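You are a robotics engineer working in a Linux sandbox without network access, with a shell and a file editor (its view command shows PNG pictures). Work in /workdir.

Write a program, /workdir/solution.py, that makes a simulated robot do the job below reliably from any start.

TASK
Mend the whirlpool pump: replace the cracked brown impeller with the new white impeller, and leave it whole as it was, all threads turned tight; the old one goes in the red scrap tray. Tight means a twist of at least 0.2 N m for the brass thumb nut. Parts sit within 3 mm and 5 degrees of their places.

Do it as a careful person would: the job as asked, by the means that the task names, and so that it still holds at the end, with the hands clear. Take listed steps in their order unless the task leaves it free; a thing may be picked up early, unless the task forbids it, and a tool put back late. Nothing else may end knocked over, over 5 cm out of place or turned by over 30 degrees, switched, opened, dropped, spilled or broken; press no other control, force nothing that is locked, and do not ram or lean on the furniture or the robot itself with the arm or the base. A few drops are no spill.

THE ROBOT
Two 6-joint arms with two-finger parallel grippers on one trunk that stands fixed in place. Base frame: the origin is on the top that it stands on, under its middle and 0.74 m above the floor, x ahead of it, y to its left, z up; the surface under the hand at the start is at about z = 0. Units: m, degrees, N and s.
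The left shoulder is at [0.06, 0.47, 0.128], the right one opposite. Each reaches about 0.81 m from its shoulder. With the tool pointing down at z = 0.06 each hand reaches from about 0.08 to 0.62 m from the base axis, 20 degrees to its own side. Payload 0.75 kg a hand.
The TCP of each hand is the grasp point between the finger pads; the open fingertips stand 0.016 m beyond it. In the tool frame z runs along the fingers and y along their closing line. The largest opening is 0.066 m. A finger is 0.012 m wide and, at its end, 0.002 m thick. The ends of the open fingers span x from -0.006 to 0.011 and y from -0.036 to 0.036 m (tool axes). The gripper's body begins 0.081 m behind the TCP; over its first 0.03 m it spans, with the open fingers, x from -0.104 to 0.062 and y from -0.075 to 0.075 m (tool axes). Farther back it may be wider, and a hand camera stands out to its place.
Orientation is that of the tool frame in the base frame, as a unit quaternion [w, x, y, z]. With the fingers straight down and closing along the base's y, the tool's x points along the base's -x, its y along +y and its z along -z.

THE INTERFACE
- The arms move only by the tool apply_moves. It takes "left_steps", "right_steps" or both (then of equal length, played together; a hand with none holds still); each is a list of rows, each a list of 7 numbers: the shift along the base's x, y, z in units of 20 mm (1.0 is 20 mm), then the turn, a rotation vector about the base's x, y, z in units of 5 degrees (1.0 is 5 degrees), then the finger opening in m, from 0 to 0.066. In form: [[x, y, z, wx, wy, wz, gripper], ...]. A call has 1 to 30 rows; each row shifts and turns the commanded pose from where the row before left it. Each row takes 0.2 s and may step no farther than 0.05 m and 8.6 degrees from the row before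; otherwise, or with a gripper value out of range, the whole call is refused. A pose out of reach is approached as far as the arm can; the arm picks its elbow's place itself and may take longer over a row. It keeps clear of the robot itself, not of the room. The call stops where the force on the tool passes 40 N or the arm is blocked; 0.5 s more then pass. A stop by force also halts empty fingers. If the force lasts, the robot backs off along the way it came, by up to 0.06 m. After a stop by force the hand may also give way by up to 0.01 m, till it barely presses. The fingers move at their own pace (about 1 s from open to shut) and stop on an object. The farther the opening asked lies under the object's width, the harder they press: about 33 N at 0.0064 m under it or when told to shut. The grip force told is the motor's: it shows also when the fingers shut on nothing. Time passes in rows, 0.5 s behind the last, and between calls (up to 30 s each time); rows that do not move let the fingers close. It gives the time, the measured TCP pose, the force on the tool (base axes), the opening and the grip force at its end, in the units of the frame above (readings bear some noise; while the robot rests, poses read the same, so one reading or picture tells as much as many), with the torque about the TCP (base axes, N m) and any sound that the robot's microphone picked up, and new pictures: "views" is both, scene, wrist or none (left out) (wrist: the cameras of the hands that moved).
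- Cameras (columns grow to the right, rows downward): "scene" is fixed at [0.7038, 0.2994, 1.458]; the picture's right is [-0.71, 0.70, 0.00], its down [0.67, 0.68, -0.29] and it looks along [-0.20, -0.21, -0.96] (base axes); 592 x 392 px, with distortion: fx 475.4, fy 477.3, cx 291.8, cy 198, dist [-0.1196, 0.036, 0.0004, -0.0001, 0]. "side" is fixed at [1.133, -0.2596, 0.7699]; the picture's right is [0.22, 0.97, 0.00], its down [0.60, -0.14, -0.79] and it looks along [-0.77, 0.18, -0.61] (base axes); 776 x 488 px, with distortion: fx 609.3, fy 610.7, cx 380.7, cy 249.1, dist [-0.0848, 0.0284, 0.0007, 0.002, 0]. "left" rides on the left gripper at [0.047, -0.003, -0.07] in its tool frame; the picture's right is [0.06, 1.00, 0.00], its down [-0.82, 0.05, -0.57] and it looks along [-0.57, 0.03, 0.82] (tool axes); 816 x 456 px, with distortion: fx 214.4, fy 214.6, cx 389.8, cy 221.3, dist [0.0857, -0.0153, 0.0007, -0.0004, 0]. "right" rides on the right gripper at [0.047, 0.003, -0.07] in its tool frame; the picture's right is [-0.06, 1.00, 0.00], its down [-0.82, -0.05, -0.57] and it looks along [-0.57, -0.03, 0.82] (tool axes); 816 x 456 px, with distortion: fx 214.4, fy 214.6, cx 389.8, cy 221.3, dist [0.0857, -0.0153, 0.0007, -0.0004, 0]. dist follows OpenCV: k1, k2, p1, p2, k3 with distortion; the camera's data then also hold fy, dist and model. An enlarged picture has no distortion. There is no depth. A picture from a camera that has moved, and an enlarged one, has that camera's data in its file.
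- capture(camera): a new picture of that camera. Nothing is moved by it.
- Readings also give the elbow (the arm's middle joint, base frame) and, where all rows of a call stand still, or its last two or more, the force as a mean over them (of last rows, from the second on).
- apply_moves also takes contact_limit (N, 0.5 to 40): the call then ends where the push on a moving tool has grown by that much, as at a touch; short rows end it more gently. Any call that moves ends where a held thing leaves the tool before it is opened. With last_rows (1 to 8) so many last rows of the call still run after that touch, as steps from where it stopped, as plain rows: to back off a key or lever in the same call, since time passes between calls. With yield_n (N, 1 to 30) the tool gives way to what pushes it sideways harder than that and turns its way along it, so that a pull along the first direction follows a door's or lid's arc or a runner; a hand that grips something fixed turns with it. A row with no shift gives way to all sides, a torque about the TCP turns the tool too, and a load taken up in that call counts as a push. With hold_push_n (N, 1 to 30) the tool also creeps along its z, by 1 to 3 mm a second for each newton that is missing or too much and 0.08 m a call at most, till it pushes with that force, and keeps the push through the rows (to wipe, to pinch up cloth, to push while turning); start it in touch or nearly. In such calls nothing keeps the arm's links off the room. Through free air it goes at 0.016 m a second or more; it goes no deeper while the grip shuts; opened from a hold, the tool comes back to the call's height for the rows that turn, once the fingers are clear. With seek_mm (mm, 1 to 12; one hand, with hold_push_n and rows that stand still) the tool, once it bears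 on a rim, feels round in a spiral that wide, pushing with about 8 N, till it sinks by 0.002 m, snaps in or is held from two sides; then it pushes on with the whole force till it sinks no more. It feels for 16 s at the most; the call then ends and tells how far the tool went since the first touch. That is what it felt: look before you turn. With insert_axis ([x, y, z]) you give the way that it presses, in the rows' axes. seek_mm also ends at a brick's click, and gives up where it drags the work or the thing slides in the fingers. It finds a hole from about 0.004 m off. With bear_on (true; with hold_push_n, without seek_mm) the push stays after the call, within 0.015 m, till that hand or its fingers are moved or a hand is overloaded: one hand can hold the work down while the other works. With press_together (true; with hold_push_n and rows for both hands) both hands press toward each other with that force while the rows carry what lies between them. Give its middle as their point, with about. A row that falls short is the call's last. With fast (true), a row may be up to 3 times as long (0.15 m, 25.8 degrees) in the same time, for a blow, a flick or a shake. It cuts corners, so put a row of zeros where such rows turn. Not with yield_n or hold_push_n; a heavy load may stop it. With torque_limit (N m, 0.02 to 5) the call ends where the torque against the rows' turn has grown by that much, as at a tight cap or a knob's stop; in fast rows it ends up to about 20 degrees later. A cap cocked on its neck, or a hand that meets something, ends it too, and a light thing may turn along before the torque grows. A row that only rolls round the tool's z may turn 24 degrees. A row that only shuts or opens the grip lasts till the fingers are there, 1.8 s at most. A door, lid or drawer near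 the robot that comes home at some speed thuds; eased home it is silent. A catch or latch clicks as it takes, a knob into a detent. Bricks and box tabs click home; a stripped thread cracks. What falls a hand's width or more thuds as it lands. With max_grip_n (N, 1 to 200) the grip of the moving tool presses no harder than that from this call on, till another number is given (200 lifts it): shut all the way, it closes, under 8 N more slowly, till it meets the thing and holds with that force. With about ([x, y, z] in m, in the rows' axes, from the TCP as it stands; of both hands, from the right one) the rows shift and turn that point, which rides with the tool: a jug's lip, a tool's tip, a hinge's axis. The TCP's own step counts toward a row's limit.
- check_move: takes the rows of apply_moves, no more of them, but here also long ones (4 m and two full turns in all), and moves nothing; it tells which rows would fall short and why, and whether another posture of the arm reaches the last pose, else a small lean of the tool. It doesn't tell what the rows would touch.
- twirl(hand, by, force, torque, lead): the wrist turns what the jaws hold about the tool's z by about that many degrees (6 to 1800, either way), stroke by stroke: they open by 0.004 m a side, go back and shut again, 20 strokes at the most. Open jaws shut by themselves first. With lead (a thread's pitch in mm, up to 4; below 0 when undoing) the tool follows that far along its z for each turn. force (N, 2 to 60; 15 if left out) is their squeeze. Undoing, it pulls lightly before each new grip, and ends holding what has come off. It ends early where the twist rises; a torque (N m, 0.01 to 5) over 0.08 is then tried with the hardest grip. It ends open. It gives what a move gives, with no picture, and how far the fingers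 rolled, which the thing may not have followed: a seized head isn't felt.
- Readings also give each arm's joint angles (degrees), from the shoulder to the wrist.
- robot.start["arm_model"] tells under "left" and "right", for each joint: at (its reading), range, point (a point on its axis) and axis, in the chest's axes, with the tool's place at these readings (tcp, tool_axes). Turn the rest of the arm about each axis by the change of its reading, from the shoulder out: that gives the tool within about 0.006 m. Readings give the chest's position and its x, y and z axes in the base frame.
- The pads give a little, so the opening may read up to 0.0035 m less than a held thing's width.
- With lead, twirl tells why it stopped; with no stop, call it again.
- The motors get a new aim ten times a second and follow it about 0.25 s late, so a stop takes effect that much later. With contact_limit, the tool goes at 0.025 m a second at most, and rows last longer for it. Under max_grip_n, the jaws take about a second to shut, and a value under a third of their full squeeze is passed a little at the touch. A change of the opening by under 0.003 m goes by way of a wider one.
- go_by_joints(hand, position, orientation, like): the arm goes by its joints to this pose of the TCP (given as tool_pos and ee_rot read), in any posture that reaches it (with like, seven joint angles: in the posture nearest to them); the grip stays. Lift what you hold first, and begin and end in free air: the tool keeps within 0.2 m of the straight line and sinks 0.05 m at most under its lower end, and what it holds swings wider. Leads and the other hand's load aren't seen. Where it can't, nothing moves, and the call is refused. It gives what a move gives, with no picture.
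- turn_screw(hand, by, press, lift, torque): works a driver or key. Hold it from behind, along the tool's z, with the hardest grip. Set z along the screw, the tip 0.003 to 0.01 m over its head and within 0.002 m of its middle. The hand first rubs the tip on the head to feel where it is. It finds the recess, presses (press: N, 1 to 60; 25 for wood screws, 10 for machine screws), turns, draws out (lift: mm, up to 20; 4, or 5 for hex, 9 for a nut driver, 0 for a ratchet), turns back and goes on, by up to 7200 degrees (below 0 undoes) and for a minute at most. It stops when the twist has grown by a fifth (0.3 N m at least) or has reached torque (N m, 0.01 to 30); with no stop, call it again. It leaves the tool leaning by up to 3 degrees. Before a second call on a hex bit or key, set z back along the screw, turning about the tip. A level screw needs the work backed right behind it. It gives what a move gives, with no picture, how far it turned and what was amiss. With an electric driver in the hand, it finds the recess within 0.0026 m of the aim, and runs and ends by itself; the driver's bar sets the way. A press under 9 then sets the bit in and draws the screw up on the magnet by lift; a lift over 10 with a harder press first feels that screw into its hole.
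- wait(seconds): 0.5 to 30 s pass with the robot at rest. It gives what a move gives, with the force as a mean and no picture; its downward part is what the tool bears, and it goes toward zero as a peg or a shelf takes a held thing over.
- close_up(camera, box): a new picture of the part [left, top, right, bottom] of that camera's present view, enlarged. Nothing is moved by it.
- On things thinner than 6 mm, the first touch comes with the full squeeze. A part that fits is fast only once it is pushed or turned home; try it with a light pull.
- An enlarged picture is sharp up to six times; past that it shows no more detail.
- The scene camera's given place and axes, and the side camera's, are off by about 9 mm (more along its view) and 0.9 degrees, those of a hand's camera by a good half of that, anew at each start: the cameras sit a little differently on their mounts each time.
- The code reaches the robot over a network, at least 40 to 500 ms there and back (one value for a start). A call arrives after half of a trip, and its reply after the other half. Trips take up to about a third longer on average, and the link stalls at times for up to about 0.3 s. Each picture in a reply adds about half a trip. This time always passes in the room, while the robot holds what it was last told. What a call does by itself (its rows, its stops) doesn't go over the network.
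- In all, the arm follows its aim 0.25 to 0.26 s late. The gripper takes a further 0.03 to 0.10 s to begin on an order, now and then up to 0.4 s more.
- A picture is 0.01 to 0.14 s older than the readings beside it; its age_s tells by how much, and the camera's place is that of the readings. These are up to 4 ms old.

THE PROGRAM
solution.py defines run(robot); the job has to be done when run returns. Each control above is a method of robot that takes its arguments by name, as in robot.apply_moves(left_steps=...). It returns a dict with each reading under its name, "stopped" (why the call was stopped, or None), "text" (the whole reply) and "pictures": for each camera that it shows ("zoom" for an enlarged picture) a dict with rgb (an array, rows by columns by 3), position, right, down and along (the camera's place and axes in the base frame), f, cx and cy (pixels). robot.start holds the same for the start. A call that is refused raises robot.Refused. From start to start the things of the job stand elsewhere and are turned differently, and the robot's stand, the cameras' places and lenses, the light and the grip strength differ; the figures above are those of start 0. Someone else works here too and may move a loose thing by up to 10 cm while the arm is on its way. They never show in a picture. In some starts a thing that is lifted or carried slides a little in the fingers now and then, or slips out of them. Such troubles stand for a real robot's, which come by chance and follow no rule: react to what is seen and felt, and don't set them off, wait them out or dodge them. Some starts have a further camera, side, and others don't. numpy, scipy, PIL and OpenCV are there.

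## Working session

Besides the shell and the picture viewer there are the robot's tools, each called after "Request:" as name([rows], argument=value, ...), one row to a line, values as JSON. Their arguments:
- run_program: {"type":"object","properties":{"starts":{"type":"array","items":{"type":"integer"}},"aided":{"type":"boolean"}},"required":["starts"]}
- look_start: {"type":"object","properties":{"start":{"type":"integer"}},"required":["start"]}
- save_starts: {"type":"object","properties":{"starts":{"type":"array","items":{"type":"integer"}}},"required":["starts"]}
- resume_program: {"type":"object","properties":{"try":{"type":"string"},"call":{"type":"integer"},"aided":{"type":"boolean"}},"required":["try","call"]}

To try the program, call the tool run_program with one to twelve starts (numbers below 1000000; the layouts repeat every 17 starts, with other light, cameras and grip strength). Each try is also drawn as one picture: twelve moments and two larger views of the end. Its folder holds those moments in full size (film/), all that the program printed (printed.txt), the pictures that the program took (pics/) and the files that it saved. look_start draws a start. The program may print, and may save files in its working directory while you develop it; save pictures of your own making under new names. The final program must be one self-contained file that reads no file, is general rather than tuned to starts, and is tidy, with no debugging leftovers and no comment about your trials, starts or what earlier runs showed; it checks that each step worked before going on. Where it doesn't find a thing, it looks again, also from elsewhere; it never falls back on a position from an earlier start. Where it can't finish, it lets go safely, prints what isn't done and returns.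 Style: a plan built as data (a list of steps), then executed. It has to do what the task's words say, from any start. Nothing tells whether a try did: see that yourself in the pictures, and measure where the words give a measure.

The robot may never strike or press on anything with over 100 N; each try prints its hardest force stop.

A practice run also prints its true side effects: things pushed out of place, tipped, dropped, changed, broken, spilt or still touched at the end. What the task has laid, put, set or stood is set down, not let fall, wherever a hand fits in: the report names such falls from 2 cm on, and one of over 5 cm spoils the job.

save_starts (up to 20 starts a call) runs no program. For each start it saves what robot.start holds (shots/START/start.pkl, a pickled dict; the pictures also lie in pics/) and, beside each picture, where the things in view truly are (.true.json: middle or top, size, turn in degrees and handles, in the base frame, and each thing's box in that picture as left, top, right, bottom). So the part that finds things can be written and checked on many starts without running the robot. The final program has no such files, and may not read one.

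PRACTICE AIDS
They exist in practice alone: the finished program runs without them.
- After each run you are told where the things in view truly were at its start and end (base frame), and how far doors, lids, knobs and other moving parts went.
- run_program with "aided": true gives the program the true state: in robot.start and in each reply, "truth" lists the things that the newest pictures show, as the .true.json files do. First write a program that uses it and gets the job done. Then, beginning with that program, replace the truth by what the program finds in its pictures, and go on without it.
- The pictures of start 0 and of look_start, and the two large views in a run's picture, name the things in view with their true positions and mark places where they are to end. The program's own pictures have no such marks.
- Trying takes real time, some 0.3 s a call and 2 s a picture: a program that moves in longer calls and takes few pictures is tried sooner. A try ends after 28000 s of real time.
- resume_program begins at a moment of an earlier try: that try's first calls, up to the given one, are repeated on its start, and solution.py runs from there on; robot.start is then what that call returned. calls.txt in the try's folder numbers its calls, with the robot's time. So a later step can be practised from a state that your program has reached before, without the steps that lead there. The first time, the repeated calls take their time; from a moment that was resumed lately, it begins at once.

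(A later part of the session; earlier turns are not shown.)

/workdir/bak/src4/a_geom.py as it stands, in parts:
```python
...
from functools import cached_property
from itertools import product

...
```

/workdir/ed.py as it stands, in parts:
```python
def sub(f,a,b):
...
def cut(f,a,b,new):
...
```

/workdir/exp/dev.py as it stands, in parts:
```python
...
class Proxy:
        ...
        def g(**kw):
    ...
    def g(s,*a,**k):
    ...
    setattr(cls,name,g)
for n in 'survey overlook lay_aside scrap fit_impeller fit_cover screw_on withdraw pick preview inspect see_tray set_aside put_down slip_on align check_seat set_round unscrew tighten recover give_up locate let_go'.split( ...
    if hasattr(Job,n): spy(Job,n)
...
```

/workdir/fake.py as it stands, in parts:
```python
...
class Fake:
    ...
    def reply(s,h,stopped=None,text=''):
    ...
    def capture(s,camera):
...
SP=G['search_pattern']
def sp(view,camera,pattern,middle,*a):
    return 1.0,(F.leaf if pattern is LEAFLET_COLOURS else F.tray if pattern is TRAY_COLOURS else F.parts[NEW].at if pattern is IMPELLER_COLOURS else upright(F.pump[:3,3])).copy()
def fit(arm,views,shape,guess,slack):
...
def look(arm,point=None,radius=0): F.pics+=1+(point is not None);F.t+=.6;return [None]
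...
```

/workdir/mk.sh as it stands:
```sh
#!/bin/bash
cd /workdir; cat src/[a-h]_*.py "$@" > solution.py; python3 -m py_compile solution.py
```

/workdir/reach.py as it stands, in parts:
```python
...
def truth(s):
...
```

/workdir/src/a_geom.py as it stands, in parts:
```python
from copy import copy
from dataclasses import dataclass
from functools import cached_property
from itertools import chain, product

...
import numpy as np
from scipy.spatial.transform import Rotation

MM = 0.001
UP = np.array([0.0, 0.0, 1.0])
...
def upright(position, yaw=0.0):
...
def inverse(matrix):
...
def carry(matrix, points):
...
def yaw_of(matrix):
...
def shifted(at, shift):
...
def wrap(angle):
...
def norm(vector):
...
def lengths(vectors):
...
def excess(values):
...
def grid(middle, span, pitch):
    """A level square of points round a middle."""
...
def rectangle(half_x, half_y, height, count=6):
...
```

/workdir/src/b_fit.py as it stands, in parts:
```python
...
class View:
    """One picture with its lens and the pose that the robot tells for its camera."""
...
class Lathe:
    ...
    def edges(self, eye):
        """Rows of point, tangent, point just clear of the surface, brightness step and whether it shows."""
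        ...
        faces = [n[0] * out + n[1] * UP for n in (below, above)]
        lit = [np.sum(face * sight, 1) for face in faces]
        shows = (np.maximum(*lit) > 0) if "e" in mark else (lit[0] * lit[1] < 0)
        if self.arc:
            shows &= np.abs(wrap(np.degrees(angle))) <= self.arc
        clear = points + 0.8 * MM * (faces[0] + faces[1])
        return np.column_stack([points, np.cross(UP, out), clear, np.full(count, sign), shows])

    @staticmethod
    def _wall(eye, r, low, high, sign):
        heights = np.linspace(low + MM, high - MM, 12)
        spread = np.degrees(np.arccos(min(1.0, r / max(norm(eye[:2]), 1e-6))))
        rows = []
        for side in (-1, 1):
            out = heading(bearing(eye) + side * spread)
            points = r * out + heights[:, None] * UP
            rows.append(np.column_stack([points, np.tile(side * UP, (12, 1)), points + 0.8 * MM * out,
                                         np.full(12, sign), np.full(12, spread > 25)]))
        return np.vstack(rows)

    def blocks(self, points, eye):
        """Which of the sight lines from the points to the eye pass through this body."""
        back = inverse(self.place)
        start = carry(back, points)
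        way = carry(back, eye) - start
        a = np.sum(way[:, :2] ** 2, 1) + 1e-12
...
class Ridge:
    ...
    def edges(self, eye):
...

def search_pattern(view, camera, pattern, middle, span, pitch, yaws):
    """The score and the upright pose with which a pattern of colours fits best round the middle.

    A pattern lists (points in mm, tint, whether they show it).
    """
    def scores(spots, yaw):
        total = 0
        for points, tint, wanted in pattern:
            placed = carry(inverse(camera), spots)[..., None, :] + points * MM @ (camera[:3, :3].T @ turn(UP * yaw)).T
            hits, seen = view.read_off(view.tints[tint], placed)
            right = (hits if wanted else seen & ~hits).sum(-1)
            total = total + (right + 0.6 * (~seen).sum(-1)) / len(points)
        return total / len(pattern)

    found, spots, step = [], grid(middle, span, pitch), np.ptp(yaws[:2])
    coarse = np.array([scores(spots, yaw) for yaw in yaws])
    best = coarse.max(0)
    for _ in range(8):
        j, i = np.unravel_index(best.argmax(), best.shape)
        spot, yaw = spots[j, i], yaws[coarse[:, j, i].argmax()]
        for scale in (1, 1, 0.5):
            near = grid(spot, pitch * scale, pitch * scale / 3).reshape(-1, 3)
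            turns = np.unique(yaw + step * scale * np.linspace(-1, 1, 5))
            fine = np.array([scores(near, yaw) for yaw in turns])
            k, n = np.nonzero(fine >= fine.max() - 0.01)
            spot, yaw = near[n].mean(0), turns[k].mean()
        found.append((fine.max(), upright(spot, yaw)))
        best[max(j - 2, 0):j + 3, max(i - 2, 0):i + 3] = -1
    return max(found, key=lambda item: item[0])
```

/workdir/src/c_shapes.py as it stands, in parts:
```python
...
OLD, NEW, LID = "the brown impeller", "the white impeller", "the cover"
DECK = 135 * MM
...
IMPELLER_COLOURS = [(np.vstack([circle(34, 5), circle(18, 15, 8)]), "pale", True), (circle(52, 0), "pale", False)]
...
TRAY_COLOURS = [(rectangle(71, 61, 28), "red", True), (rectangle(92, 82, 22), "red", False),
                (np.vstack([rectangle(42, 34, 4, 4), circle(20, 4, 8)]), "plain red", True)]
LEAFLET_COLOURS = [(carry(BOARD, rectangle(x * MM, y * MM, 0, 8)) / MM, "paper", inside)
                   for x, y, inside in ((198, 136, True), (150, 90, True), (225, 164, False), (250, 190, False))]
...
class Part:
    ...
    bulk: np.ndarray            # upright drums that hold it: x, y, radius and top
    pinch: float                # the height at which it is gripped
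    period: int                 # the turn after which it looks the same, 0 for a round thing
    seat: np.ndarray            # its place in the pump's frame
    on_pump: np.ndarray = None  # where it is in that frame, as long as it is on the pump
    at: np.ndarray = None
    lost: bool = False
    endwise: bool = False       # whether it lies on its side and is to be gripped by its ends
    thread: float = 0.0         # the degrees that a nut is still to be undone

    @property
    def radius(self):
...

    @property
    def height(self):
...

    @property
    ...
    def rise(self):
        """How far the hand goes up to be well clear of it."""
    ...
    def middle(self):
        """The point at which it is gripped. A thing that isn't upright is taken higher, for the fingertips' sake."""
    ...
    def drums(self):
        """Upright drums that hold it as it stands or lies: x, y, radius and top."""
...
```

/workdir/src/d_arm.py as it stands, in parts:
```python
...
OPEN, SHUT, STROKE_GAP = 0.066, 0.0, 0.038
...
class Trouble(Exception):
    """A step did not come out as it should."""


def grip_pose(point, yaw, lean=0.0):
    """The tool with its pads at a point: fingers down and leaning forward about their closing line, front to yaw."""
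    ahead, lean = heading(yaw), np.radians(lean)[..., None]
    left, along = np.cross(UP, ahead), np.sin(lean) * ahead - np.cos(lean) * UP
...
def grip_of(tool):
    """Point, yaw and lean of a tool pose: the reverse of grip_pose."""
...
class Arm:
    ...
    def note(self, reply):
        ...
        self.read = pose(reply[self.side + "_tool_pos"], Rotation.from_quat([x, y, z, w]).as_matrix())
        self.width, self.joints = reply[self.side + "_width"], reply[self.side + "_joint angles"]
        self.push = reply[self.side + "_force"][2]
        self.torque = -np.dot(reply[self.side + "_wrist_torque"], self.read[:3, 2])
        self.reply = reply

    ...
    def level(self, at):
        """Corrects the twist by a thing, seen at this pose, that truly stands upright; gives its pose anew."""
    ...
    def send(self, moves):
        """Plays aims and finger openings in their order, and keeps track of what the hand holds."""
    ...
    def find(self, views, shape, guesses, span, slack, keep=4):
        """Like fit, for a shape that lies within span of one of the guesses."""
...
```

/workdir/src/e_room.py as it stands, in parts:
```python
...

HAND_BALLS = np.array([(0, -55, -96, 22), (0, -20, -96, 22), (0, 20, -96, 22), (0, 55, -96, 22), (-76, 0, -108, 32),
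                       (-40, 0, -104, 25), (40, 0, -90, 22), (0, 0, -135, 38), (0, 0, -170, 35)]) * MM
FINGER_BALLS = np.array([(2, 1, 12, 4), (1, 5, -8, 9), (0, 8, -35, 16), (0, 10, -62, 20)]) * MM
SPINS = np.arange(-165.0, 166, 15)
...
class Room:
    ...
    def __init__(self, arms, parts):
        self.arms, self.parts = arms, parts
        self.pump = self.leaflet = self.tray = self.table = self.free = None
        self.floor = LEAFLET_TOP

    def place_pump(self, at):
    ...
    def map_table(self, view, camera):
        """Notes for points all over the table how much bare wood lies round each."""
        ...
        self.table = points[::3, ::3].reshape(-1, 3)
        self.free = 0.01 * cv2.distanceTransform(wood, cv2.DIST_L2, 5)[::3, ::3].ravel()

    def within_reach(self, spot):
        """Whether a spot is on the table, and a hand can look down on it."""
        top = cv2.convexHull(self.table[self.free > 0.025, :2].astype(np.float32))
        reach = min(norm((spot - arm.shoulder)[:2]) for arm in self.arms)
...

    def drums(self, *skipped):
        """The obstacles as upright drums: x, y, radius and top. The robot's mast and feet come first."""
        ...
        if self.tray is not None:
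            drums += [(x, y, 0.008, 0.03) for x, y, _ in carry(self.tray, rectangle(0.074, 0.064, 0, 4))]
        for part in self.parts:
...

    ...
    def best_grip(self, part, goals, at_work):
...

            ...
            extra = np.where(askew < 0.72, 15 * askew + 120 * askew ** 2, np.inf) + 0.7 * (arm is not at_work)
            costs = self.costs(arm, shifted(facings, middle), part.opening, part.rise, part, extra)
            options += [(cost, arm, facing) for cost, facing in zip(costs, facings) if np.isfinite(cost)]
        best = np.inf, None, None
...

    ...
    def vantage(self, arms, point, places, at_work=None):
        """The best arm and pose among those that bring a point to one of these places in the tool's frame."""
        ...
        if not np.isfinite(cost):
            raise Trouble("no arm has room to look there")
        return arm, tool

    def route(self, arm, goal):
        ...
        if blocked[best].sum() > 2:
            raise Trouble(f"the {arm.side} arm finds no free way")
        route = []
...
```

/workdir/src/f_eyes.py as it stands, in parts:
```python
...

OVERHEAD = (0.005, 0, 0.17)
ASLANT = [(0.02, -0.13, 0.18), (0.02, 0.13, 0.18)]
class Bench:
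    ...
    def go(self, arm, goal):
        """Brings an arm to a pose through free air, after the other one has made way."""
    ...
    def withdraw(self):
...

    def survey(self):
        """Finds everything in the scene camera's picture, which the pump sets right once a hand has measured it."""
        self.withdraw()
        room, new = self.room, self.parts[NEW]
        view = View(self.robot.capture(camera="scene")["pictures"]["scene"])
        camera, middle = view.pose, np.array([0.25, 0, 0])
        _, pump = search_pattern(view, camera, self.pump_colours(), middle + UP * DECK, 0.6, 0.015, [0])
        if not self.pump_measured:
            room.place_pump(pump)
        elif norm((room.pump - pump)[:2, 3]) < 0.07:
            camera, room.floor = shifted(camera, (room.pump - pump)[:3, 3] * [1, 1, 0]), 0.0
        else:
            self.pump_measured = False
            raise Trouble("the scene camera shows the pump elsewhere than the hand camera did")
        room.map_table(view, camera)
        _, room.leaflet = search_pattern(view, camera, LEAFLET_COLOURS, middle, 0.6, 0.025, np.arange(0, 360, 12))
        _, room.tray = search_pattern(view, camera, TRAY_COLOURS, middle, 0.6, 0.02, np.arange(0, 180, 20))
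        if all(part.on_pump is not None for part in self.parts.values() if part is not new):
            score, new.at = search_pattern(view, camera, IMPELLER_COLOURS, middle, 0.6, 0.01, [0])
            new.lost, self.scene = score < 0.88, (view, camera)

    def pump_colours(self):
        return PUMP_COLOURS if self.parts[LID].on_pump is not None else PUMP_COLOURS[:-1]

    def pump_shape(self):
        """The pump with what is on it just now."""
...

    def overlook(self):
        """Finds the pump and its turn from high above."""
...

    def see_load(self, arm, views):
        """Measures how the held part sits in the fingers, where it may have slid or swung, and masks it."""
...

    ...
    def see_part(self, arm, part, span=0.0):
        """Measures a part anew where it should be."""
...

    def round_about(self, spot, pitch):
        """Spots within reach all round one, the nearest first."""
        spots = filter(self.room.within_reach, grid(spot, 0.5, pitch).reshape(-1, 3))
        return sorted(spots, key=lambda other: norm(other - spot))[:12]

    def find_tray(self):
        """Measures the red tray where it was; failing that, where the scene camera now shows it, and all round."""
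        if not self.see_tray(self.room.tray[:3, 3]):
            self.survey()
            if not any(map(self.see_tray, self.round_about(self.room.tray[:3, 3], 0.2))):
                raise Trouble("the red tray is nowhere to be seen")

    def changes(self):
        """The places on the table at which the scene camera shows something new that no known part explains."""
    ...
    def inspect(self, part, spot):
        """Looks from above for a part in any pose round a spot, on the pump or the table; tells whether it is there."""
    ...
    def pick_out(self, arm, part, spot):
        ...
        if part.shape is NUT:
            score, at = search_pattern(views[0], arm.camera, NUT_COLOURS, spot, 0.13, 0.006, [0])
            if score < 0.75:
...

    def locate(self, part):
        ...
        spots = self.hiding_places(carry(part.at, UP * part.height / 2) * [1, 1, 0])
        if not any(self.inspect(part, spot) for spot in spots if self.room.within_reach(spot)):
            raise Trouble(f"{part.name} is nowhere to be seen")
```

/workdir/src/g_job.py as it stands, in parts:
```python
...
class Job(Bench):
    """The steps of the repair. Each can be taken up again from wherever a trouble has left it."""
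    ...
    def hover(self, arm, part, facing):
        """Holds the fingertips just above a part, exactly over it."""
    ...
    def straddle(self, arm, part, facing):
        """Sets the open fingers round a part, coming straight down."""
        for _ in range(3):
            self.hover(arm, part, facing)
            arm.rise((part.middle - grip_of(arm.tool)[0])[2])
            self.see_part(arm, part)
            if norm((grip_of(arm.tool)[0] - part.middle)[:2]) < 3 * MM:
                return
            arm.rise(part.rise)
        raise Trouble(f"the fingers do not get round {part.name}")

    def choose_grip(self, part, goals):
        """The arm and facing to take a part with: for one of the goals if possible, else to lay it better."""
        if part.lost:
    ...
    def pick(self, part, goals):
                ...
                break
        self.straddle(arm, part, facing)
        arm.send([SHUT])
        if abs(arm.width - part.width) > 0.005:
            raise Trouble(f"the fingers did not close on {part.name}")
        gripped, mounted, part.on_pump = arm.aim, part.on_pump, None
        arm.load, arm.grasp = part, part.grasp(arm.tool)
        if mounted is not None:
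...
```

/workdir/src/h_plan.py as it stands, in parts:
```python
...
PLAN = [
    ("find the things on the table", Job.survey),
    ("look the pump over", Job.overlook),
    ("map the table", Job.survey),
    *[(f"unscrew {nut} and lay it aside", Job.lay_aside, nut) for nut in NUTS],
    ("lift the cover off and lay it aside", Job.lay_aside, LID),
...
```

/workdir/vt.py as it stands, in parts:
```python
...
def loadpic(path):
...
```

```bash
cd /workdir; export OMP_NUM_THREADS=1; cat t34.py; cat t35.py; cat exp/x4.py; cat vt.py | head -60; cat vt2.py; time python3 t34.py
```

```text
from ov import *
from reach import truth
ims=[]
for d in sorted(glob.glob('runs/026_*')):
    f=sorted(f for f in glob.glob(d+'/pics/0*scene.png') if '/000_' not in f)[0];s=int(d.split('start')[1])
    v=View(loadpic(f));cam=v.pose;mid=np.array([.25,0,0]);T=truth(s)+truth(s%17);g=lambda k:[t for t in T if k in t['name']];out=[]
    for key,pat,z,pitch,yaws in (('motor',PUMP_COLOURS,DECK,.015,[0]),('leaflet',LEAFLET_COLOURS,0,.025,np.arange(0,360,12)),('red scrap',TRAY_COLOURS,0,.02,np.arange(0,180,20)),('white',IMPELLER_COLOURS,0,.01,[0])):
        score,at=search_pattern(v,cam,pat,mid+UP*z,.6,pitch,yaws)
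        t=g(key)[0];e=norm(at[:2,3]-t['centre'][:2])*1000;dy=abs(wrap(yaw_of(at)-t['yaw'])) if key=='leaflet' else 0
        good=e<55 and dy<8;out.append(f"{key[:4]} {score:.2f} {e:.0f}{'' if not dy else f'/{dy:.0f}'}{'' if good else '!!'}")
    print(s,*out,sep=' | ');ims.append(cv2.putText(cv2.resize(v.rgb,(474,314)),str(s),(3,15),0,.6,(255,255,0),2))
save(ims,4)
from fake import Fake
job=Job(Fake(0));arm=job.arms[0]
for r in (.24,.3,.4,.48):
  print(r,[(spin,lean) for spin in (0,30,60) for lean in (0,15,25,35,45,55) if np.isfinite(job.room.costs(arm,grip_pose(arm.shoulder*[1,1,0]+r*heading(-55)+UP*.34,-55-spin,lean)[None],OPEN)[0])])
from ov import *
ims=[]
for s in [*range(17),*range(100,140)]:
    try: v=View(loadpic(f'shots/{s}/pics/000_side.png'))
    except Exception: continue
    ims.append(cv2.putText(cv2.resize(v.rgb,(237,149),interpolation=cv2.INTER_AREA),str(s),(3,15),0,.5,(255,255,0),1))
save(ims[:32],8)

# ---- experiment: pictures from high poses
def run(robot):
    job=Job(robot);job.withdraw();out=[robot.capture(camera='scene')['pictures']['scene']];cams=[]
    for arm in job.arms:
        s=-np.sign(arm.shoulder[1])
        for waist,r,spin,lean in ((0,.24,0,15),(70,.2,10,25),(55,.40,25,45),(55,.40,25,10)):
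            job.go(arm,grip_pose(arm.shoulder*[1,1,0]+r*heading(s*waist)+UP*.34,s*(waist+spin),lean))
            v=arm.look()[0];cams.append((arm.camera,cv2.imencode('.png',v.hidden)[1]))
    pickle.dump(cams,open('cams.pkl','wb'))
# offline helpers
import pickle,glob,json,sys
exec(open('/workdir/src/a_geom.py').read()); exec(open('/workdir/src/b_fit.py').read())
np.set_printoptions(precision=3,suppress=True,linewidth=200)
def draw(view,shape,at,screens=(),scale=1,img=None):
    rows=outline(shape,inverse(at)[:3,3])
    px,nm,seen=trace(view,rows,at)
    if img is None:
        img=view.rgb.copy(); img[view.hidden>0]=img[view.hidden>0]//2+np.array([0,0,90],np.uint8)
        img=cv2.resize(img,None,fx=scale,fy=scale,interpolation=cv2.INTER_CUBIC)
    if seen.sum()<1: return img
    g,w=match_edges(view,px[seen],nm[seen],rows[seen,9],1.0)
    for p,gg,ww in zip(px[seen],g,w):
        c=(0,255,0) if (ww>0.17 and abs(gg)<1) else (255,0,255)
        cv2.circle(img,tuple((((p+0.5)*scale-0.5)*16).round().astype(int)),16,c,-1,cv2.LINE_AA,4)
    return img
def save(imgs,cols=2,out='/workdir/pics/a.png',scale=1):
    h=max(i.shape[0] for i in imgs);w=max(i.shape[1] for i in imgs);rows=(len(imgs)+cols-1)//cols
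    M=np.zeros((h*rows,w*cols,3),np.uint8)
    for k,i in enumerate(imgs):
        if i.ndim==2: i=np.dstack([i]*3)
        M[k//cols*h:k//cols*h+i.shape[0],k%cols*w:k%cols*w+i.shape[1]]=i
    if scale!=1: M=cv2.resize(M,None,fx=scale,fy=scale,interpolation=cv2.INTER_AREA)
    cv2.imwrite(out,M[...,::-1])
def pic(r): return list(r['pics'].values())[0]
from PIL import Image
def loadpic(path):
    d=json.load(open(path.replace('.png','.json')));d['rgb']=np.array(Image.open(path).convert('RGB'));return d
def toolpose(r,h):
    q=r[h+'_ee_rot'];return pose(r[h+'_tool_pos'],Rotation.from_quat([q[1],q[2],q[3],q[0]]).as_matrix())
def bundle(groups,P,free,reaches=(6,4,3,2,1.5,1,1),psig=3.0):
    """groups: dicts(items=[(view,fn)],at,slack[,guess]); returns P"""
    P=dict(P);P00=dict(P);ng=len(groups);nf=len(free)
    for g in groups: g.setdefault('guess',g['at']);g['st']=g.get('st',None)
    for reach in reaches:
        H=np.zeros((6*ng+nf,)*2);b=np.zeros(6*ng+nf);tot=[]
        for k,g in enumerate(groups):
            at=g['at'];eye=inverse(at)[:3,3];idx=list(range(6*k,6*k+6))+list(range(6*ng,6*ng+nf));sc=[]
            piv=np.mean([x.middle for x in g['items'][0][1](P)],0)
            for v,fn in g['items']:
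                rows=outline(fn(P),eye);px,nm,seen=trace(v,rows,at)
                if seen.sum()<5: continue
                px,nm=px[seen],nm[seen];gap,w=match_edges(v,px,nm,rows[seen,9],reach)
                J=[np.sum((v.project(carry(nudge(at,0.01*e,piv),rows[seen,:3]))-px)*nm,1)/0.01 for e in np.eye(6)]
                for f in free:
                    r2=np.vstack([x.edges(eye) for x in fn({**P,f:P[f]+0.001})])
                    J.append(np.sum((v.project(carry(at,r2[seen,:3]))-px)*nm,1)/0.001 if len(r2)==len(rows) else np.zeros(len(px)))
                J=np.column_stack(J);W=0.15*w/reach**2/(1+(gap/reach)**2)**2
                H[np.ix_(idx,idx)]+=J.T@(W[:,None]*J);b[idx]+=J.T@(W*gap)
                sc.append(np.minimum(w/.35,1)*np.exp(-.5*(gap/reach)**2))
            g['share']=np.concatenate(sc).mean() if sc else 0;g['piv']=piv
            d=inverse(g['guess'])@at;st=np.r_[(carry(d,piv)-piv)/MM,turn_vector(d)];g['st']=st
            s=np.array(g['slack'],float)**-2;i6=idx[:6];H[i6,i6]+=s;b[i6]-=s*st
        for j,f in enumerate(free): H[6*ng+j,6*ng+j]+=psig**-2;b[6*ng+j]-=(P[f]-P00[f])*psig**-2
        x=np.linalg.solve(H,b)
        for k,g in enumerate(groups): g['at']=nudge(g['at'],x[6*k:6*k+6],g['piv'])
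        for j,f in enumerate(free): P[f]+=x[6*ng+j]
    sd=np.sqrt(np.diag(np.linalg.inv(H)))[6*ng:]
    print(' '.join(f'{f}={P[f]:.2f}({s:.2f})' for f,s in zip(free,sd)))
    return P
from vt import *
loadsrc('e_room','f_eyes','g_job','h_plan')
101 | moto 0.89 5 | leaf 0.80 14/1 | red  1.00 3 | whit 1.00 3
106 | moto 0.91 1 | leaf 0.96 11/0 | red  0.99 8 | whit 1.00 2
111 | moto 0.88 13 | leaf 0.84 18/180!! | red  1.00 21 | whit 1.00 12
114 | moto 0.91 10 | leaf 0.93 7/2 | red  0.97 13 | whit 1.00 11
115 | moto 0.92 6 | leaf 0.89 6 | red  1.00 5 | whit 1.00 1
119 | moto 0.73 14 | leaf 0.84 17/1 | red  0.93 13 | whit 0.85 7
132 | moto 0.91 15 | leaf 0.84 24 | red  1.00 20 | whit 1.00 22
4 | moto 0.84 26 | leaf 0.87 25/4 | red  1.00 17 | whit 1.00 28
0.24 [(0, 0), (0, 15), (0, 25), (30, 0), (30, 15), (30, 25), (60, 0), (60, 15), (60, 25), (60, 35), (60, 45), (60, 55)]
0.3 [(0, 0), (0, 15), (0, 25), (0, 35), (0, 45), (30, 0), (30, 15), (30, 25), (30, 35), (30, 45), (30, 55), (60, 0), (60, 15), (60, 25), (60, 35), (60, 45), (60, 55)]
0.4 [(0, 0), (0, 15), (0, 25), (0, 35), (0, 45), (0, 55), (30, 0), (30, 15), (30, 25), (30, 35), (30, 45), (30, 55), (60, 0), (60, 15), (60, 25), (60, 35), (60, 45), (60, 55)]
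0.48 [(0, 25), (0, 35), (0, 45), (0, 55), (30, 25), (30, 35), (30, 45), (30, 55), (60, 35), (60, 45), (60, 55)]
real	0m18.950s
user	0m18.538s
sys	0m0.364s
```

View /workdir/pics/a.png

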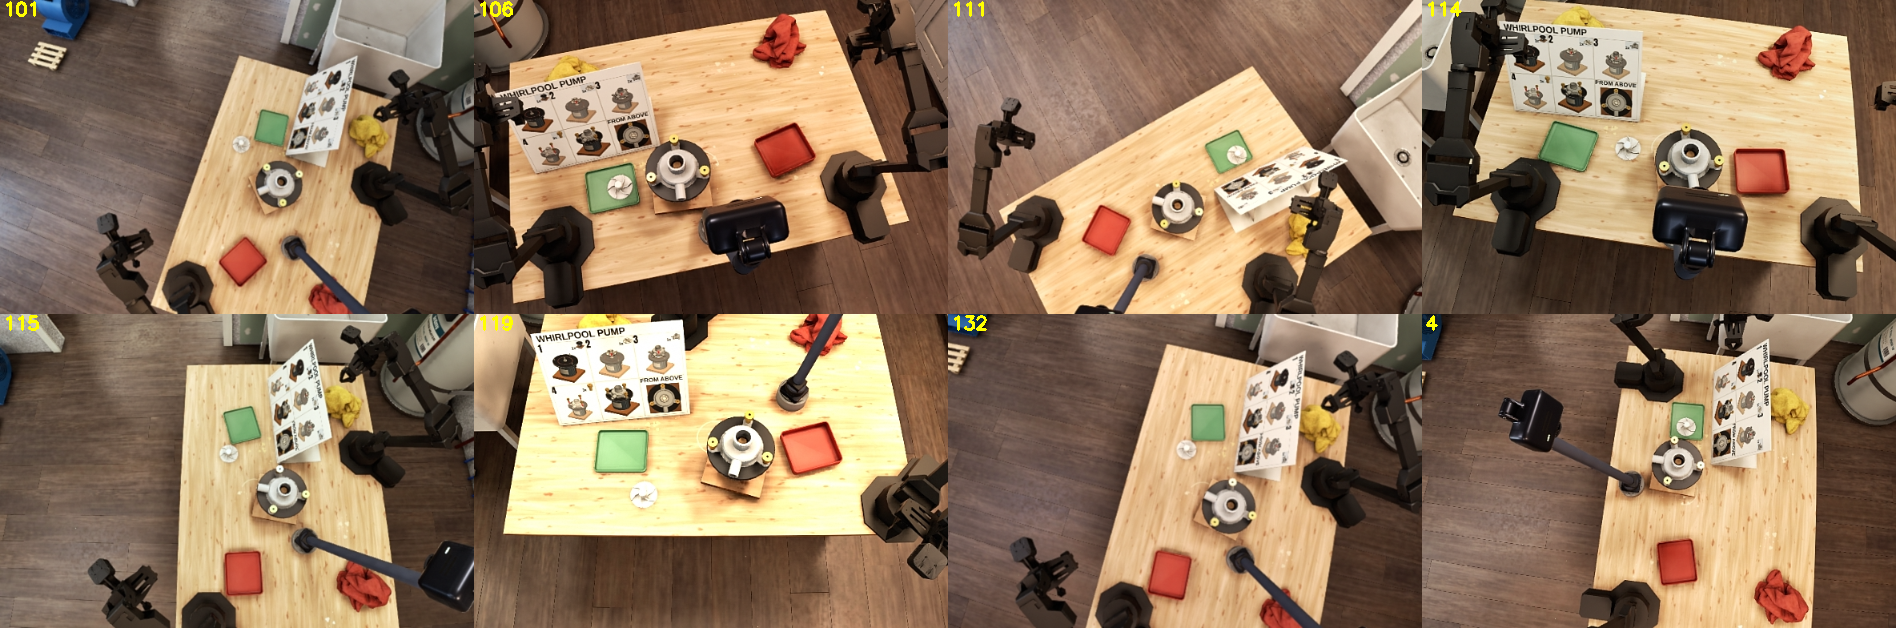

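```bash
cd /workdir; export OMP_NUM_THREADS=1; mkdir -p bak/src7 && cp src/*.py bak/src7/; cat ed.py; cat > /tmp/l.py <<'E'
from vt2 import *
from vt import *
from reach import truth
for n in range(17):
    T=truth(n);g=lambda k:[t for t in T if k in t['name']]
    U=lambda t,z:upright([*t['centre'][:2],z],t['yaw'])
    p=U(g('motor')[0],0);l=U(g('leaflet')[0],0)
    print(n,(carry(inverse(l),p[:3,3])*1000).round(),round(wrap(yaw_of(l)-yaw_of(p))),p[:2,3],g('white')[0]['centre'])
E
PYTHONPATH=. python3 /tmp/l.py
```

```text
def sub(f,a,b):
    s=open(f).read();assert s.count(a)==1,(f,a,s.count(a));open(f,'w').write(s.replace(a,b))
def cut(f,a,b,new):
    "replace from marker a up to (not including) marker b (None: end of file)"
    s=open(f).read();assert s.count(a)==1,(f,a,s.count(a));i=s.index(a);j=len(s) if b is None else s.index(b,i+1);open(f,'w').write(s[:i]+new+s[j:])Traceback (most recent call last):
  File "/tmp/l.py", line 1, in <module>
    from vt2 import *
  File "/workdir/vt2.py", line 1, in <module>
    from vt import *
  File "/workdir/vt.py", line 3, in <module>
    exec(open('/workdir/src/a_geom.py').read()); exec(open('/workdir/src/b_fit.py').read())
    ~~~~^^^^^^^^^^^^^^^^^^^^^^^^^^^^^^^^^^^^^^^
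  File "<string>", line 6, in <module>
ModuleNotFoundError: No module named 'cv2'
```

```bash
cd /workdir; echo $PYTHONPATH; which python3; cp /tmp/l.py t36.py; python3 t36.py; cat reach.py | head -20; sed -n 60,200p vt.py | head -20; grep -n "loadsrc" *.py | head -3
```

```text
/bin/python3
0 [ 341. -278.    0.] 21 [0.295 0.034] [0.561, -0.096, 0.016]
1 [ 366. -216.    0.] 7 [0.313 0.068] [0.489, -0.131, 0.02]
2 [ 366. -201.    0.] -7 [ 0.277 -0.017] [0.404, 0.173, 0.016]
3 [ 442. -110.    0.] -61 [ 0.242 -0.046] [0.475, -0.101, 0.016]
4 [ 249. -238.    0.] 6 [0.166 0.075] [0.192, 0.267, 0.02]
5 [ 292. -268.    0.] 11 [0.379 0.065] [0.515, -0.139, 0.02]
6 [410. -59.   0.] -10 [ 0.177 -0.076] [0.424, -0.154, 0.016]
7 [ 407. -283.    0.] 34 [0.32  0.042] [0.488, -0.08, 0.016]
8 [ 349. -241.    0.] -40 [ 0.301 -0.052] [0.486, -0.253, 0.02]
9 [376. -73.   0.] -48 [ 0.234 -0.069] [0.517, -0.246, 0.02]
10 [ 402. -241.    0.] 22 [0.337 0.067] [0.513, -0.134, 0.02]
11 [ 362. -215.    0.] 32 [0.253 0.021] [0.49, -0.197, 0.02]
12 [ 372. -263.    0.] -12 [ 0.176 -0.008] [0.241, 0.181, 0.016]
13 [ 363. -112.    0.] 15 [ 0.191 -0.05 ] [0.472, -0.052, 0.016]
14 [ 378. -107.    0.] 14 [ 0.174 -0.099] [0.561, -0.07, 0.016]
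15 [ 398. -211.    0.] -42 [ 0.217 -0.006] [0.261, 0.325, 0.02]
16 [ 371. -105.    0.] -41 [ 0.26  -0.054] [0.508, -0.018, 0.016]
import json,glob,pickle,numpy as np,sys
def truth(s):
    t={}
    for f in glob.glob(f'shots/{s}/pics/*.true.json'):
        for th in json.load(open(f))['things']:
            if 'foot_top_z' in th: t[(th['name'],tuple(th['centre']))]=th
    return list(t.values())
if __name__=='__main__':
  for s in range(17):
    st=pickle.load(open(f'shots/{s}/start.pkl','rb'))
    am=st['arm_model']
    sh={h:np.array(am[h]['point'][1])+st['chest position'] for h in am}
    o=[]
    for th in sorted(truth(s),key=lambda t:t['name']):
        if th['name'].split()[0] in('brass','new','red') or 'motor' in th['name']:
            d=[np.linalg.norm(np.array(th['centre'][:2])-sh[h][:2]) for h in('left','right')]
            o.append(f"{th['name'][:3]} {d[0]:.3f}/{d[1]:.3f}")
    print(s,sh['left'].round(3),' '.join(o))
    return P
def loadsrc(*names):
    for n in names: exec(open(f'/workdir/src/{n}.py').read(),globals())
loadsrc('c_shapes','d_arm')
def unview(d):
    v=View(dict(rgb=cv2.imdecode(d['rgb'],1),f=d['focal'][0],fy=d['focal'][1],cx=d['centre'][0],cy=d['centre'][1],dist=d['dist'],right=d['pose'][:3,0],down=d['pose'][:3,1],along=d['pose'][:3,2],position=d['pose'][:3,3]))
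    v.hidden=cv2.imdecode(d['hidden'],0);return v
def loadrec(run): return pickle.load(open(glob.glob(f'/workdir/runs/{run}*/rec.pkl')[0],'rb'))
def camof(r): return pose(r['read'][:3,3],r['twist']@r['read'][:3,:3])@r['mount']
vt.py:61:def loadsrc(*names):
vt.py:63:loadsrc('c_shapes','d_arm')
vt2.py:2:loadsrc('e_room','f_eyes','g_job','h_plan')
```

```bash
cd /workdir; export OMP_NUM_THREADS=1; cat > /tmp/e.py <<'E'
from ed import *
A,B,C,D,R,F,J,H=[f'src/{n}.py' for n in 'a_geom b_fit c_shapes d_arm e_room f_eyes g_job h_plan'.split()]
sub(A,"from itertools import chain, product","from itertools import product")
sub(A,"from scipy.spatial.transform import Rotation","from scipy.spatial import ConvexHull\nfrom scipy.spatial.transform import Rotation")
sub(B,'''def search_pattern(view, camera, pattern, middle, span, pitch, yaws):
    """The score and the upright pose with which a pattern of colours fits best round the middle.
''','''def search_pattern(view, camera, pattern, middle, span, pitch, yaws=(0,), allowed=lambda spots: 1):
    """The score and the upright pose with which a pattern of colours fits best at the allowed spots round the middle.
''')
sub(B,"        return total / len(pattern)\n","        return total / len(pattern) * allowed(spots)\n")
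sub(D,'''        self.width, self.joints = reply[self.side + "_width"], reply[self.side + "_joint angles"]
        self.push = reply[self.side + "_force"][2]
''','''        self.width, self.push = reply[self.side + "_width"], reply[self.side + "_force"][2]
''')
# hand model
sub(R,'''HAND_BALLS = np.array([(0, -55, -96, 22), (0, -20, -96, 22), (0, 20, -96, 22), (0, 55, -96, 22), (-76, 0, -108, 32),
                       (-40, 0, -104, 25), (40, 0, -90, 22), (0, 0, -135, 38), (0, 0, -170, 35)]) * MM''',
'''HAND_BALLS = np.array([(0, -55, -96, 22), (0, -20, -96, 22), (0, 20, -96, 22), (0, 55, -96, 22), (-76, 0, -108, 32),
                       (-90, 0, -95, 18), (-40, 0, -104, 25), (40, 0, -90, 22), (0, 0, -135, 38),
                       (0, 0, -170, 35)]) * MM''')
sub(R,"self.table = self.free = None","self.table = self.free = self.edges = None")
cut(R,"    def within_reach(self, spot):","    def drums(self, *skipped):",'''    def on_table(self, spots):
        return np.max(spots[..., :2] @ self.edges[:, :2].T + self.edges[:, 2], -1) < 0.02

    def within_reach(self, spots):
        """Whether spots are on the table, and a hand can look down on them."""
        reach = np.min([lengths((spots - arm.shoulder)[..., :2]) for arm in self.arms], 0)
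        return self.on_table(spots) & (reach > 0.17) & (reach < 0.72)

''')
sub(R,'''[::3, ::3].ravel()
''','''[::3, ::3].ravel()
        if np.sum(self.free > 0.025) < 20:
            raise Trouble("the scene camera shows no table")
        self.edges = ConvexHull(self.table[self.free > 0.025, :2]).equations
''')
sub(R,"carry(self.tray, rectangle(0.074, 0.064, 0, 4))]","carry(self.tray, rectangle(0.074, 0.064, 0, 6))]")
sub(R,'''            costs = self.costs(arm, shifted(facings, middle), part.opening, part.rise, part, extra)
''','''            for failed in part.tried:
                extra += 30 * excess(1 - lengths((facings - failed).reshape(-1, 16)))
            costs = self.costs(arm, shifted(facings, middle), part.opening, part.rise, part, extra)
''')
sub(C,'''    thread: float = 0.0         # the degrees that a nut is still to be undone
''','''    thread: float = 0.0         # the degrees that a nut is still to be undone
    tried: tuple = ()           # the facings of the tool with which it could not be taken where it is
''')
sub(J,'''        for _ in range(3):
            self.hover(arm, part, facing)
            arm.rise((part.middle - grip_of(arm.tool)[0])[2])
            self.see_part(arm, part)
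            if norm((grip_of(arm.tool)[0] - part.middle)[:2]) < 3 * MM:
                return
            arm.rise(part.rise)
''','''        for _ in range(3):
            self.hover(arm, part, facing)
            arm.rise((part.middle - grip_of(arm.tool)[0])[2])
            self.see_part(arm, part)
            miss = grip_of(arm.tool)[0] - part.middle
            if norm(miss[:2]) < 3 * MM:
                return
            arm.rise(part.rise)
            if miss[2] > 8 * MM:
                break
''')
sub(J,'''        self.straddle(arm, part, facing)
        arm.send([SHUT])
''','''        part.tried += (facing,)
        self.straddle(arm, part, facing)
        arm.send([SHUT])
''')
sub(J,"        gripped, mounted, part.on_pump = arm.aim, part.on_pump, None\n","        gripped, mounted, part.on_pump, part.tried = arm.aim, part.on_pump, None, ()\n")
cut(F,"    def survey(self):","    def pump_colours(self):",'''    def survey(self):
        """Finds everything in the scene camera's picture, which the pump sets right once a hand has measured it."""
        self.withdraw()
        room, new = self.room, self.parts[NEW]
        view = View(self.robot.capture(camera="scene")["pictures"]["scene"])
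        camera = view.pose
        if self.pump_measured:
            score, pump = search_pattern(view, camera, self.pump_colours(), room.pump[:3, 3], 0.06, 0.015)
            camera, room.floor = shifted(camera, (room.pump - pump)[:3, 3] * (score > 0.7)), 0.0
        room.map_table(view, camera)

        def seek(pattern, pitch, yaws=(0,), height=0.0):
            return search_pattern(view, camera, pattern, MIDDLE + UP * height, 0.6, pitch, yaws, room.on_table)

        if not self.pump_measured:
            room.place_pump(seek(self.pump_colours(), 0.015, height=DECK)[1])
        _, room.tray = seek(TRAY_COLOURS, 0.02, np.arange(0, 180, 20))
        _, leaflet = seek(LEAFLET_COLOURS, 0.025, np.arange(0, 360, 12))
        faces_away = (inverse(leaflet) @ room.pump)[1, 3] > 0.03
        room.leaflet = leaflet @ upright((0, 0, 0), 180 * faces_away)
        if all(part.on_pump is not None for part in self.parts.values() if part is not new):
            score, new.at = seek(IMPELLER_COLOURS, 0.01)
            new.lost, self.scene = score < 0.88, (view, camera)

''')
cut(F,"    def overlook(self):","    def see_load(self",'''    def overlook(self, spot):
        """Looks from high above for the pump round a spot and measures its turn; tells whether it is there."""
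        room, point, shape = self.room, spot + UP * DECK, self.pump_shape()
        arm, tool = room.vantage(self.arms, point, [(0, 0, 0.2)], self.arm)
        self.go(arm, tool)
        views = arm.look()
        _, at = search_pattern(views[0], arm.camera, self.pump_colours(), point, 0.15, 0.015)
        guesses = [shifted(at, (at - arm.camera)[:3, 3] * k) for k in (-0.06, -0.03, 0, 0.03, 0.06)]
        central = [body for body in shape if norm(body.middle[:2]) < MM]
        at, _ = arm.find(views, central, guesses, 0.02, (12, 12, 12, 4, 4, 4))
        views = arm.look(at[:3, 3], 0.11)[::-1]
        guesses = [at @ upright((0, 0, 0), yaw) for yaw in range(0, 360, 5)]
        at, _ = arm.find(views, [body for body in shape if body not in central], guesses, 0.004, (3, 3, 3, 2, 2, 4))
        at, share = arm.fit(views, shape, at, (6, 6, 6, 3, 3, 3))
        self.pump_measured = share > 0.5
        if self.pump_measured:
            room.place_pump(arm.level(at))
        return self.pump_measured

''')
cut(F,"    def round_about(self, spot, pitch):","    def find_tray(self):",'''    def round_about(self, spot, pitch):
        """Spots all over the table that are within reach, the nearest to one first."""
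        spots = grid(spot * [1, 1, 0], 1.0, pitch)
        return sorted(spots[self.room.within_reach(spots)], key=lambda other: norm(other - spot))

    def find_pump(self):
        """Measures the pump where the scene camera shows it; failing that, looks all round."""
        self.survey()
        if not any(map(self.overlook, self.round_about(self.room.pump[:3, 3], 0.15))):
            raise Trouble("the pump is nowhere to be seen")
        self.survey()

''')
sub(F,"OVERHEAD = (0.005, 0, 0.17)","MIDDLE = np.array([0.25, 0, 0])\nOVERHEAD = (0.005, 0, 0.17)")
sub(F,"spot, 0.13, 0.006, [0])","spot, 0.13, 0.006)")
sub(J,'''            self.survey()
            self.overlook()
            self.survey()
''','''            self.find_pump()
''')
sub(H,'''    ("find the things on the table", Job.survey),
    ("look the pump over", Job.overlook),
    ("map the table", Job.survey),
''','''    ("find the pump and the things round it", Job.find_pump),
''')
E
python3 /tmp/e.py; grep -n "PLAN\[" exp/*.py | cut -c1-100; sed -i 's/^def sp(view,camera,pattern,middle,\*a):/def sp(view,camera,pattern,middle,*a):/' fake.py; time python3 fake.py 1 6
```

```text
exp/short.py:2:PLAN=PLAN[:4]
exp/x1.py:9:PLAN=PLAN[:3]+[('off',lambda job:job.lay_aside(far(job))),('on',lambda job:job.screw_on(
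exp/x3.py:14:PLAN=PLAN[:3]+[('drop',drop),('back',back)]*4+[PLAN[-1]]
1 1149s calls 453 pics 225 cpu 80 Tl0/300 Gfir:l0,-75c3 P(0.21,0.30) Tl0/265 Gsec:l0,-15c2 P(0.15,-0.03) Tl10/320 Gthi:l20,15c7 P(0.30,0.30) Gcov:l0,0c6 P(-0.18,0.21) Gbro:l0,0c0 P(0.07,0.19) Gwhi:r30,30c12 Gcov:l0,0c2 Gfir:l0,0c2 Tl0/300 Gsec:l0,0c1 Tl0/265 Gthi:l10,0c7 Tl10/320 []
6 1182s calls 466 pics 215 cpu 84 Tr0/265 Gfir:r0,-15c2 P(-0.09,-0.21) Tr0/235 Gsec:l0,15c3 P(0.27,0.09) Tr0/300 Gthi:r0,-75c3 P(-0.15,-0.30) Gcov:r20,0c8 P(0.39,0.03) Gbro:r0,0c5 gap-2 gap-2 P(0.08,0.10) gap3 Gwhi:r0,-15c0 Gcov:r20,0c5 Gfir:r0,0c1 Tr0/265 Gsec:l0,0c2 Tr0/235 Gthi:r0,0c2 Tr0/300 []
real	2m45.980s
user	2m0.379s
sys	0m45.392s
```

```bash
cd /workdir; export OMP_NUM_THREADS=1; cat > /tmp/e.py <<'E'
from ed import *
A,B,C,D,R,F,J,H=[f'src/{n}.py' for n in 'a_geom b_fit c_shapes d_arm e_room f_eyes g_job h_plan'.split()]
sub(D,'''    """A step did not come out as it should."""
''','''    """A step did not come out as it should."""


class NoRoom(Trouble):
    """An arm can't get where it should."""
''')
sub(R,'raise Trouble("no arm has room to look there")','raise NoRoom("no arm has room to look there")')
sub(R,'raise Trouble(f"the {arm.side} arm finds no free way")','raise NoRoom(f"the {arm.side} arm finds no free way")')
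sub(F,'''    def find_pump(self):''','''    @staticmethod
    def sweep(name, look, spots):
        """Looks for a thing at one spot after the other, as far as an arm has room to, till it is found."""
        for spot in spots:
            with suppress(NoRoom):
                if look(spot):
                    return
        raise Trouble(f"{name} is nowhere to be seen")

    def find_pump(self):''')
sub(F,'''        if not any(map(self.overlook, self.round_about(self.room.pump[:3, 3], 0.15))):
            raise Trouble("the pump is nowhere to be seen")
''','''        self.sweep("the pump", self.overlook, self.round_about(self.room.pump[:3, 3], 0.15))
''')
sub(F,'''            if not any(map(self.see_tray, self.round_about(self.room.tray[:3, 3], 0.2))):
                raise Trouble("the red tray is nowhere to be seen")
''','''            self.sweep("the red tray", self.see_tray, self.round_about(self.room.tray[:3, 3], 0.18))
''')
sub(F,'''        if not any(self.inspect(part, spot) for spot in spots if self.room.within_reach(spot)):
            raise Trouble(f"{part.name} is nowhere to be seen")
''','''        self.sweep(part.name, partial(self.inspect, part), filter(self.room.within_reach, spots))
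''')
sub(A,"from functools import cached_property","from functools import cached_property, partial")
sub(A,"from copy import copy","from contextlib import suppress\nfrom copy import copy")
E
python3 /tmp/e.py; cat > t37.py <<'E'
from ov import *
from reach import truth
import types
fs=[(int(d.split('start')[1]),sorted(f for f in glob.glob(d+'/pics/0*scene.png') if '/000_' not in f)) for d in sorted(glob.glob('runs/*_start*'))]
seen={}
for s,f in fs:
    if f and glob.glob(f'shots/{s}'): seen[s]=f[0]
items=[(s,f,'P') for s,f in seen.items()] if sys.argv[1]=='p' else [(s,f'shots/{s}/pics/000_scene.png','S') for s in range(100,140)]
for s,f,k in items:
    st=pickle.load(open(f'shots/{s}/start.pkl','rb'));rob=types.SimpleNamespace(start=st,capture=lambda camera:{'pictures':{'scene':loadpic(f)}})
    job=Job(rob);job.withdraw=lambda:None;S=[]
    import vt
    sp=vt.search_pattern if not hasattr(vt,'sp0') else vt.sp0;vt.sp0=sp
    vt.search_pattern=lambda *a:(S.append(sp(*a)) or S[-1])
    job.survey();T=truth(s)+truth(s%17);g=lambda k:[t for t in T if k in t['name']];out=[]
    for key,at,(score,_) in zip(('motor','red scrap','leaflet','white'),(job.room.pump,job.room.tray,job.room.leaflet,job.parts[NEW].at),S):
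        if not g(key): continue
        t=g(key)[0];e=norm(at[:2,3]-t['centre'][:2])*1000;dy=abs(wrap(yaw_of(at)-t['yaw'])) if key=='leaflet' else 0
        good=e<55 and dy<8;out.append(f"{key[:4]} {score:.2f} {e:.0f}{'' if not dy else f'/{dy:.0f}'}{'' if good else '!!'}")
    print(k,s,*out,sep=' | ')
E
python3 t37.py p > /tmp/p.txt & python3 t37.py s > /tmp/s.txt; wait; cat /tmp/p.txt; grep '!!' /tmp/s.txt
```

```text
P | 12 | moto 0.91 19 | red  0.97 16 | leaf 0.94 33/0 | whit 1.00 21
P | 13 | moto 0.78 18 | red  1.00 15 | leaf 0.90 14 | whit 1.00 17
P | 14 | moto 0.89 21 | red  1.00 23 | leaf 1.00 19/0 | whit 1.00 22
P | 15 | moto 0.91 5 | red  1.00 7 | leaf 0.97 3/0 | whit 1.00 8
P | 0 | moto 0.92 9 | red  1.00 17 | leaf 1.00 20/1 | whit 1.00 15
P | 5 | moto 0.92 15 | red  1.00 23 | leaf 0.95 16/2 | whit 1.00 14
P | 6 | moto 0.83 24 | leaf 0.95 29/1 | whit 0.98 29
P | 3 | moto 0.89 20 | red  1.00 20 | leaf 0.97 23/1 | whit 1.00 18
P | 1 | moto 0.94 39 | red  1.00 54 | leaf 1.00 33/0 | whit 1.00 38
P | 2 | moto 0.92 23 | red  0.99 12 | leaf 0.94 23/1 | whit 1.00 9
P | 7 | moto 0.92 6 | red  0.94 22 | leaf 1.00 5/0 | whit 1.00 8
P | 101 | moto 0.89 5 | red  1.00 3 | leaf 0.80 14/1 | whit 1.00 3
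P | 106 | moto 0.91 1 | red  0.99 8 | leaf 0.96 11/0 | whit 1.00 2
P | 111 | moto 0.88 13 | red  1.00 21 | leaf 0.84 18/0 | whit 1.00 12
P | 114 | moto 0.91 10 | red  0.97 13 | leaf 0.93 7/2 | whit 1.00 11
P | 115 | moto 0.92 6 | red  1.00 5 | leaf 0.89 6 | whit 1.00 1
P | 119 | moto 0.73 14 | red  0.93 13 | leaf 0.84 17/1 | whit 0.85 7
P | 132 | moto 0.91 15 | red  1.00 20 | leaf 0.84 24 | whit 1.00 22
P | 4 | moto 0.84 26 | red  1.00 17 | leaf 0.87 25/4 | whit 1.00 28
S | 101 | moto 0.80 7 | red  1.00 3 | leaf 0.77 222/83!! | whit 1.00 6
S | 102 | moto 0.86 19 | red  0.57 423!! | leaf 0.99 13/1 | whit 1.00 14
S | 104 | moto 0.91 20 | red  0.56 378!! | leaf 0.96 30/1 | whit 0.96 17
S | 114 | moto 0.80 7 | red  0.99 16 | leaf 0.80 23/39!! | whit 0.98 11
S | 115 | moto 0.89 6 | red  0.85 11 | leaf 0.77 202/12!! | whit 0.82 399!!
S | 119 | moto 0.68 481!! | red  0.57 422!! | leaf 0.83 22/178!! | whit 0.85 7
S | 120 | moto 0.92 15 | red  0.56 371!! | leaf 0.98 15/1 | whit 1.00 22
S | 121 | moto 0.86 5 | red  0.58 388!! | leaf 1.00 9/0 | whit 1.00 4
S | 130 | moto 0.89 17 | red  0.56 434!! | leaf 0.93 28/1 | whit 1.00 21
S | 132 | moto 0.92 15 | red  1.00 19 | leaf 0.77 249/74!! | whit 1.00 22
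S | 138 | moto 0.88 28 | red  0.61 410!! | leaf 0.99 41/1 | whit 1.00 24
```

```bash
cd /workdir; export OMP_NUM_THREADS=1; sed -i "s/for n in 'survey overlook /for n in 'survey find_pump overlook /" exp/dev.py; ./mk.sh exp/dev.py; python3 fake.py 4 | cut -c1-400
```

```text
4 1193s calls 456 pics 213 cpu 98 Tl0/285 Gfir:l0,60c2 P(-0.00,0.21) Tl0/230 Gsec:r0,0c3 P(0.33,-0.06) Tl0/320 Gthi:l0,0c3 P(0.36,0.03) Gcov:r20,0c8 P(0.51,-0.09) Gbro:r20,0c4 P(0.21,-0.28) Gwhi:l0,15c1 Gcov:r20,15c6 Gfir:l0,0c3 Tl0/285 Gsec:r0,0c2 Tl0/230 Gthi:l0,0c1 Tl0/320 []
```

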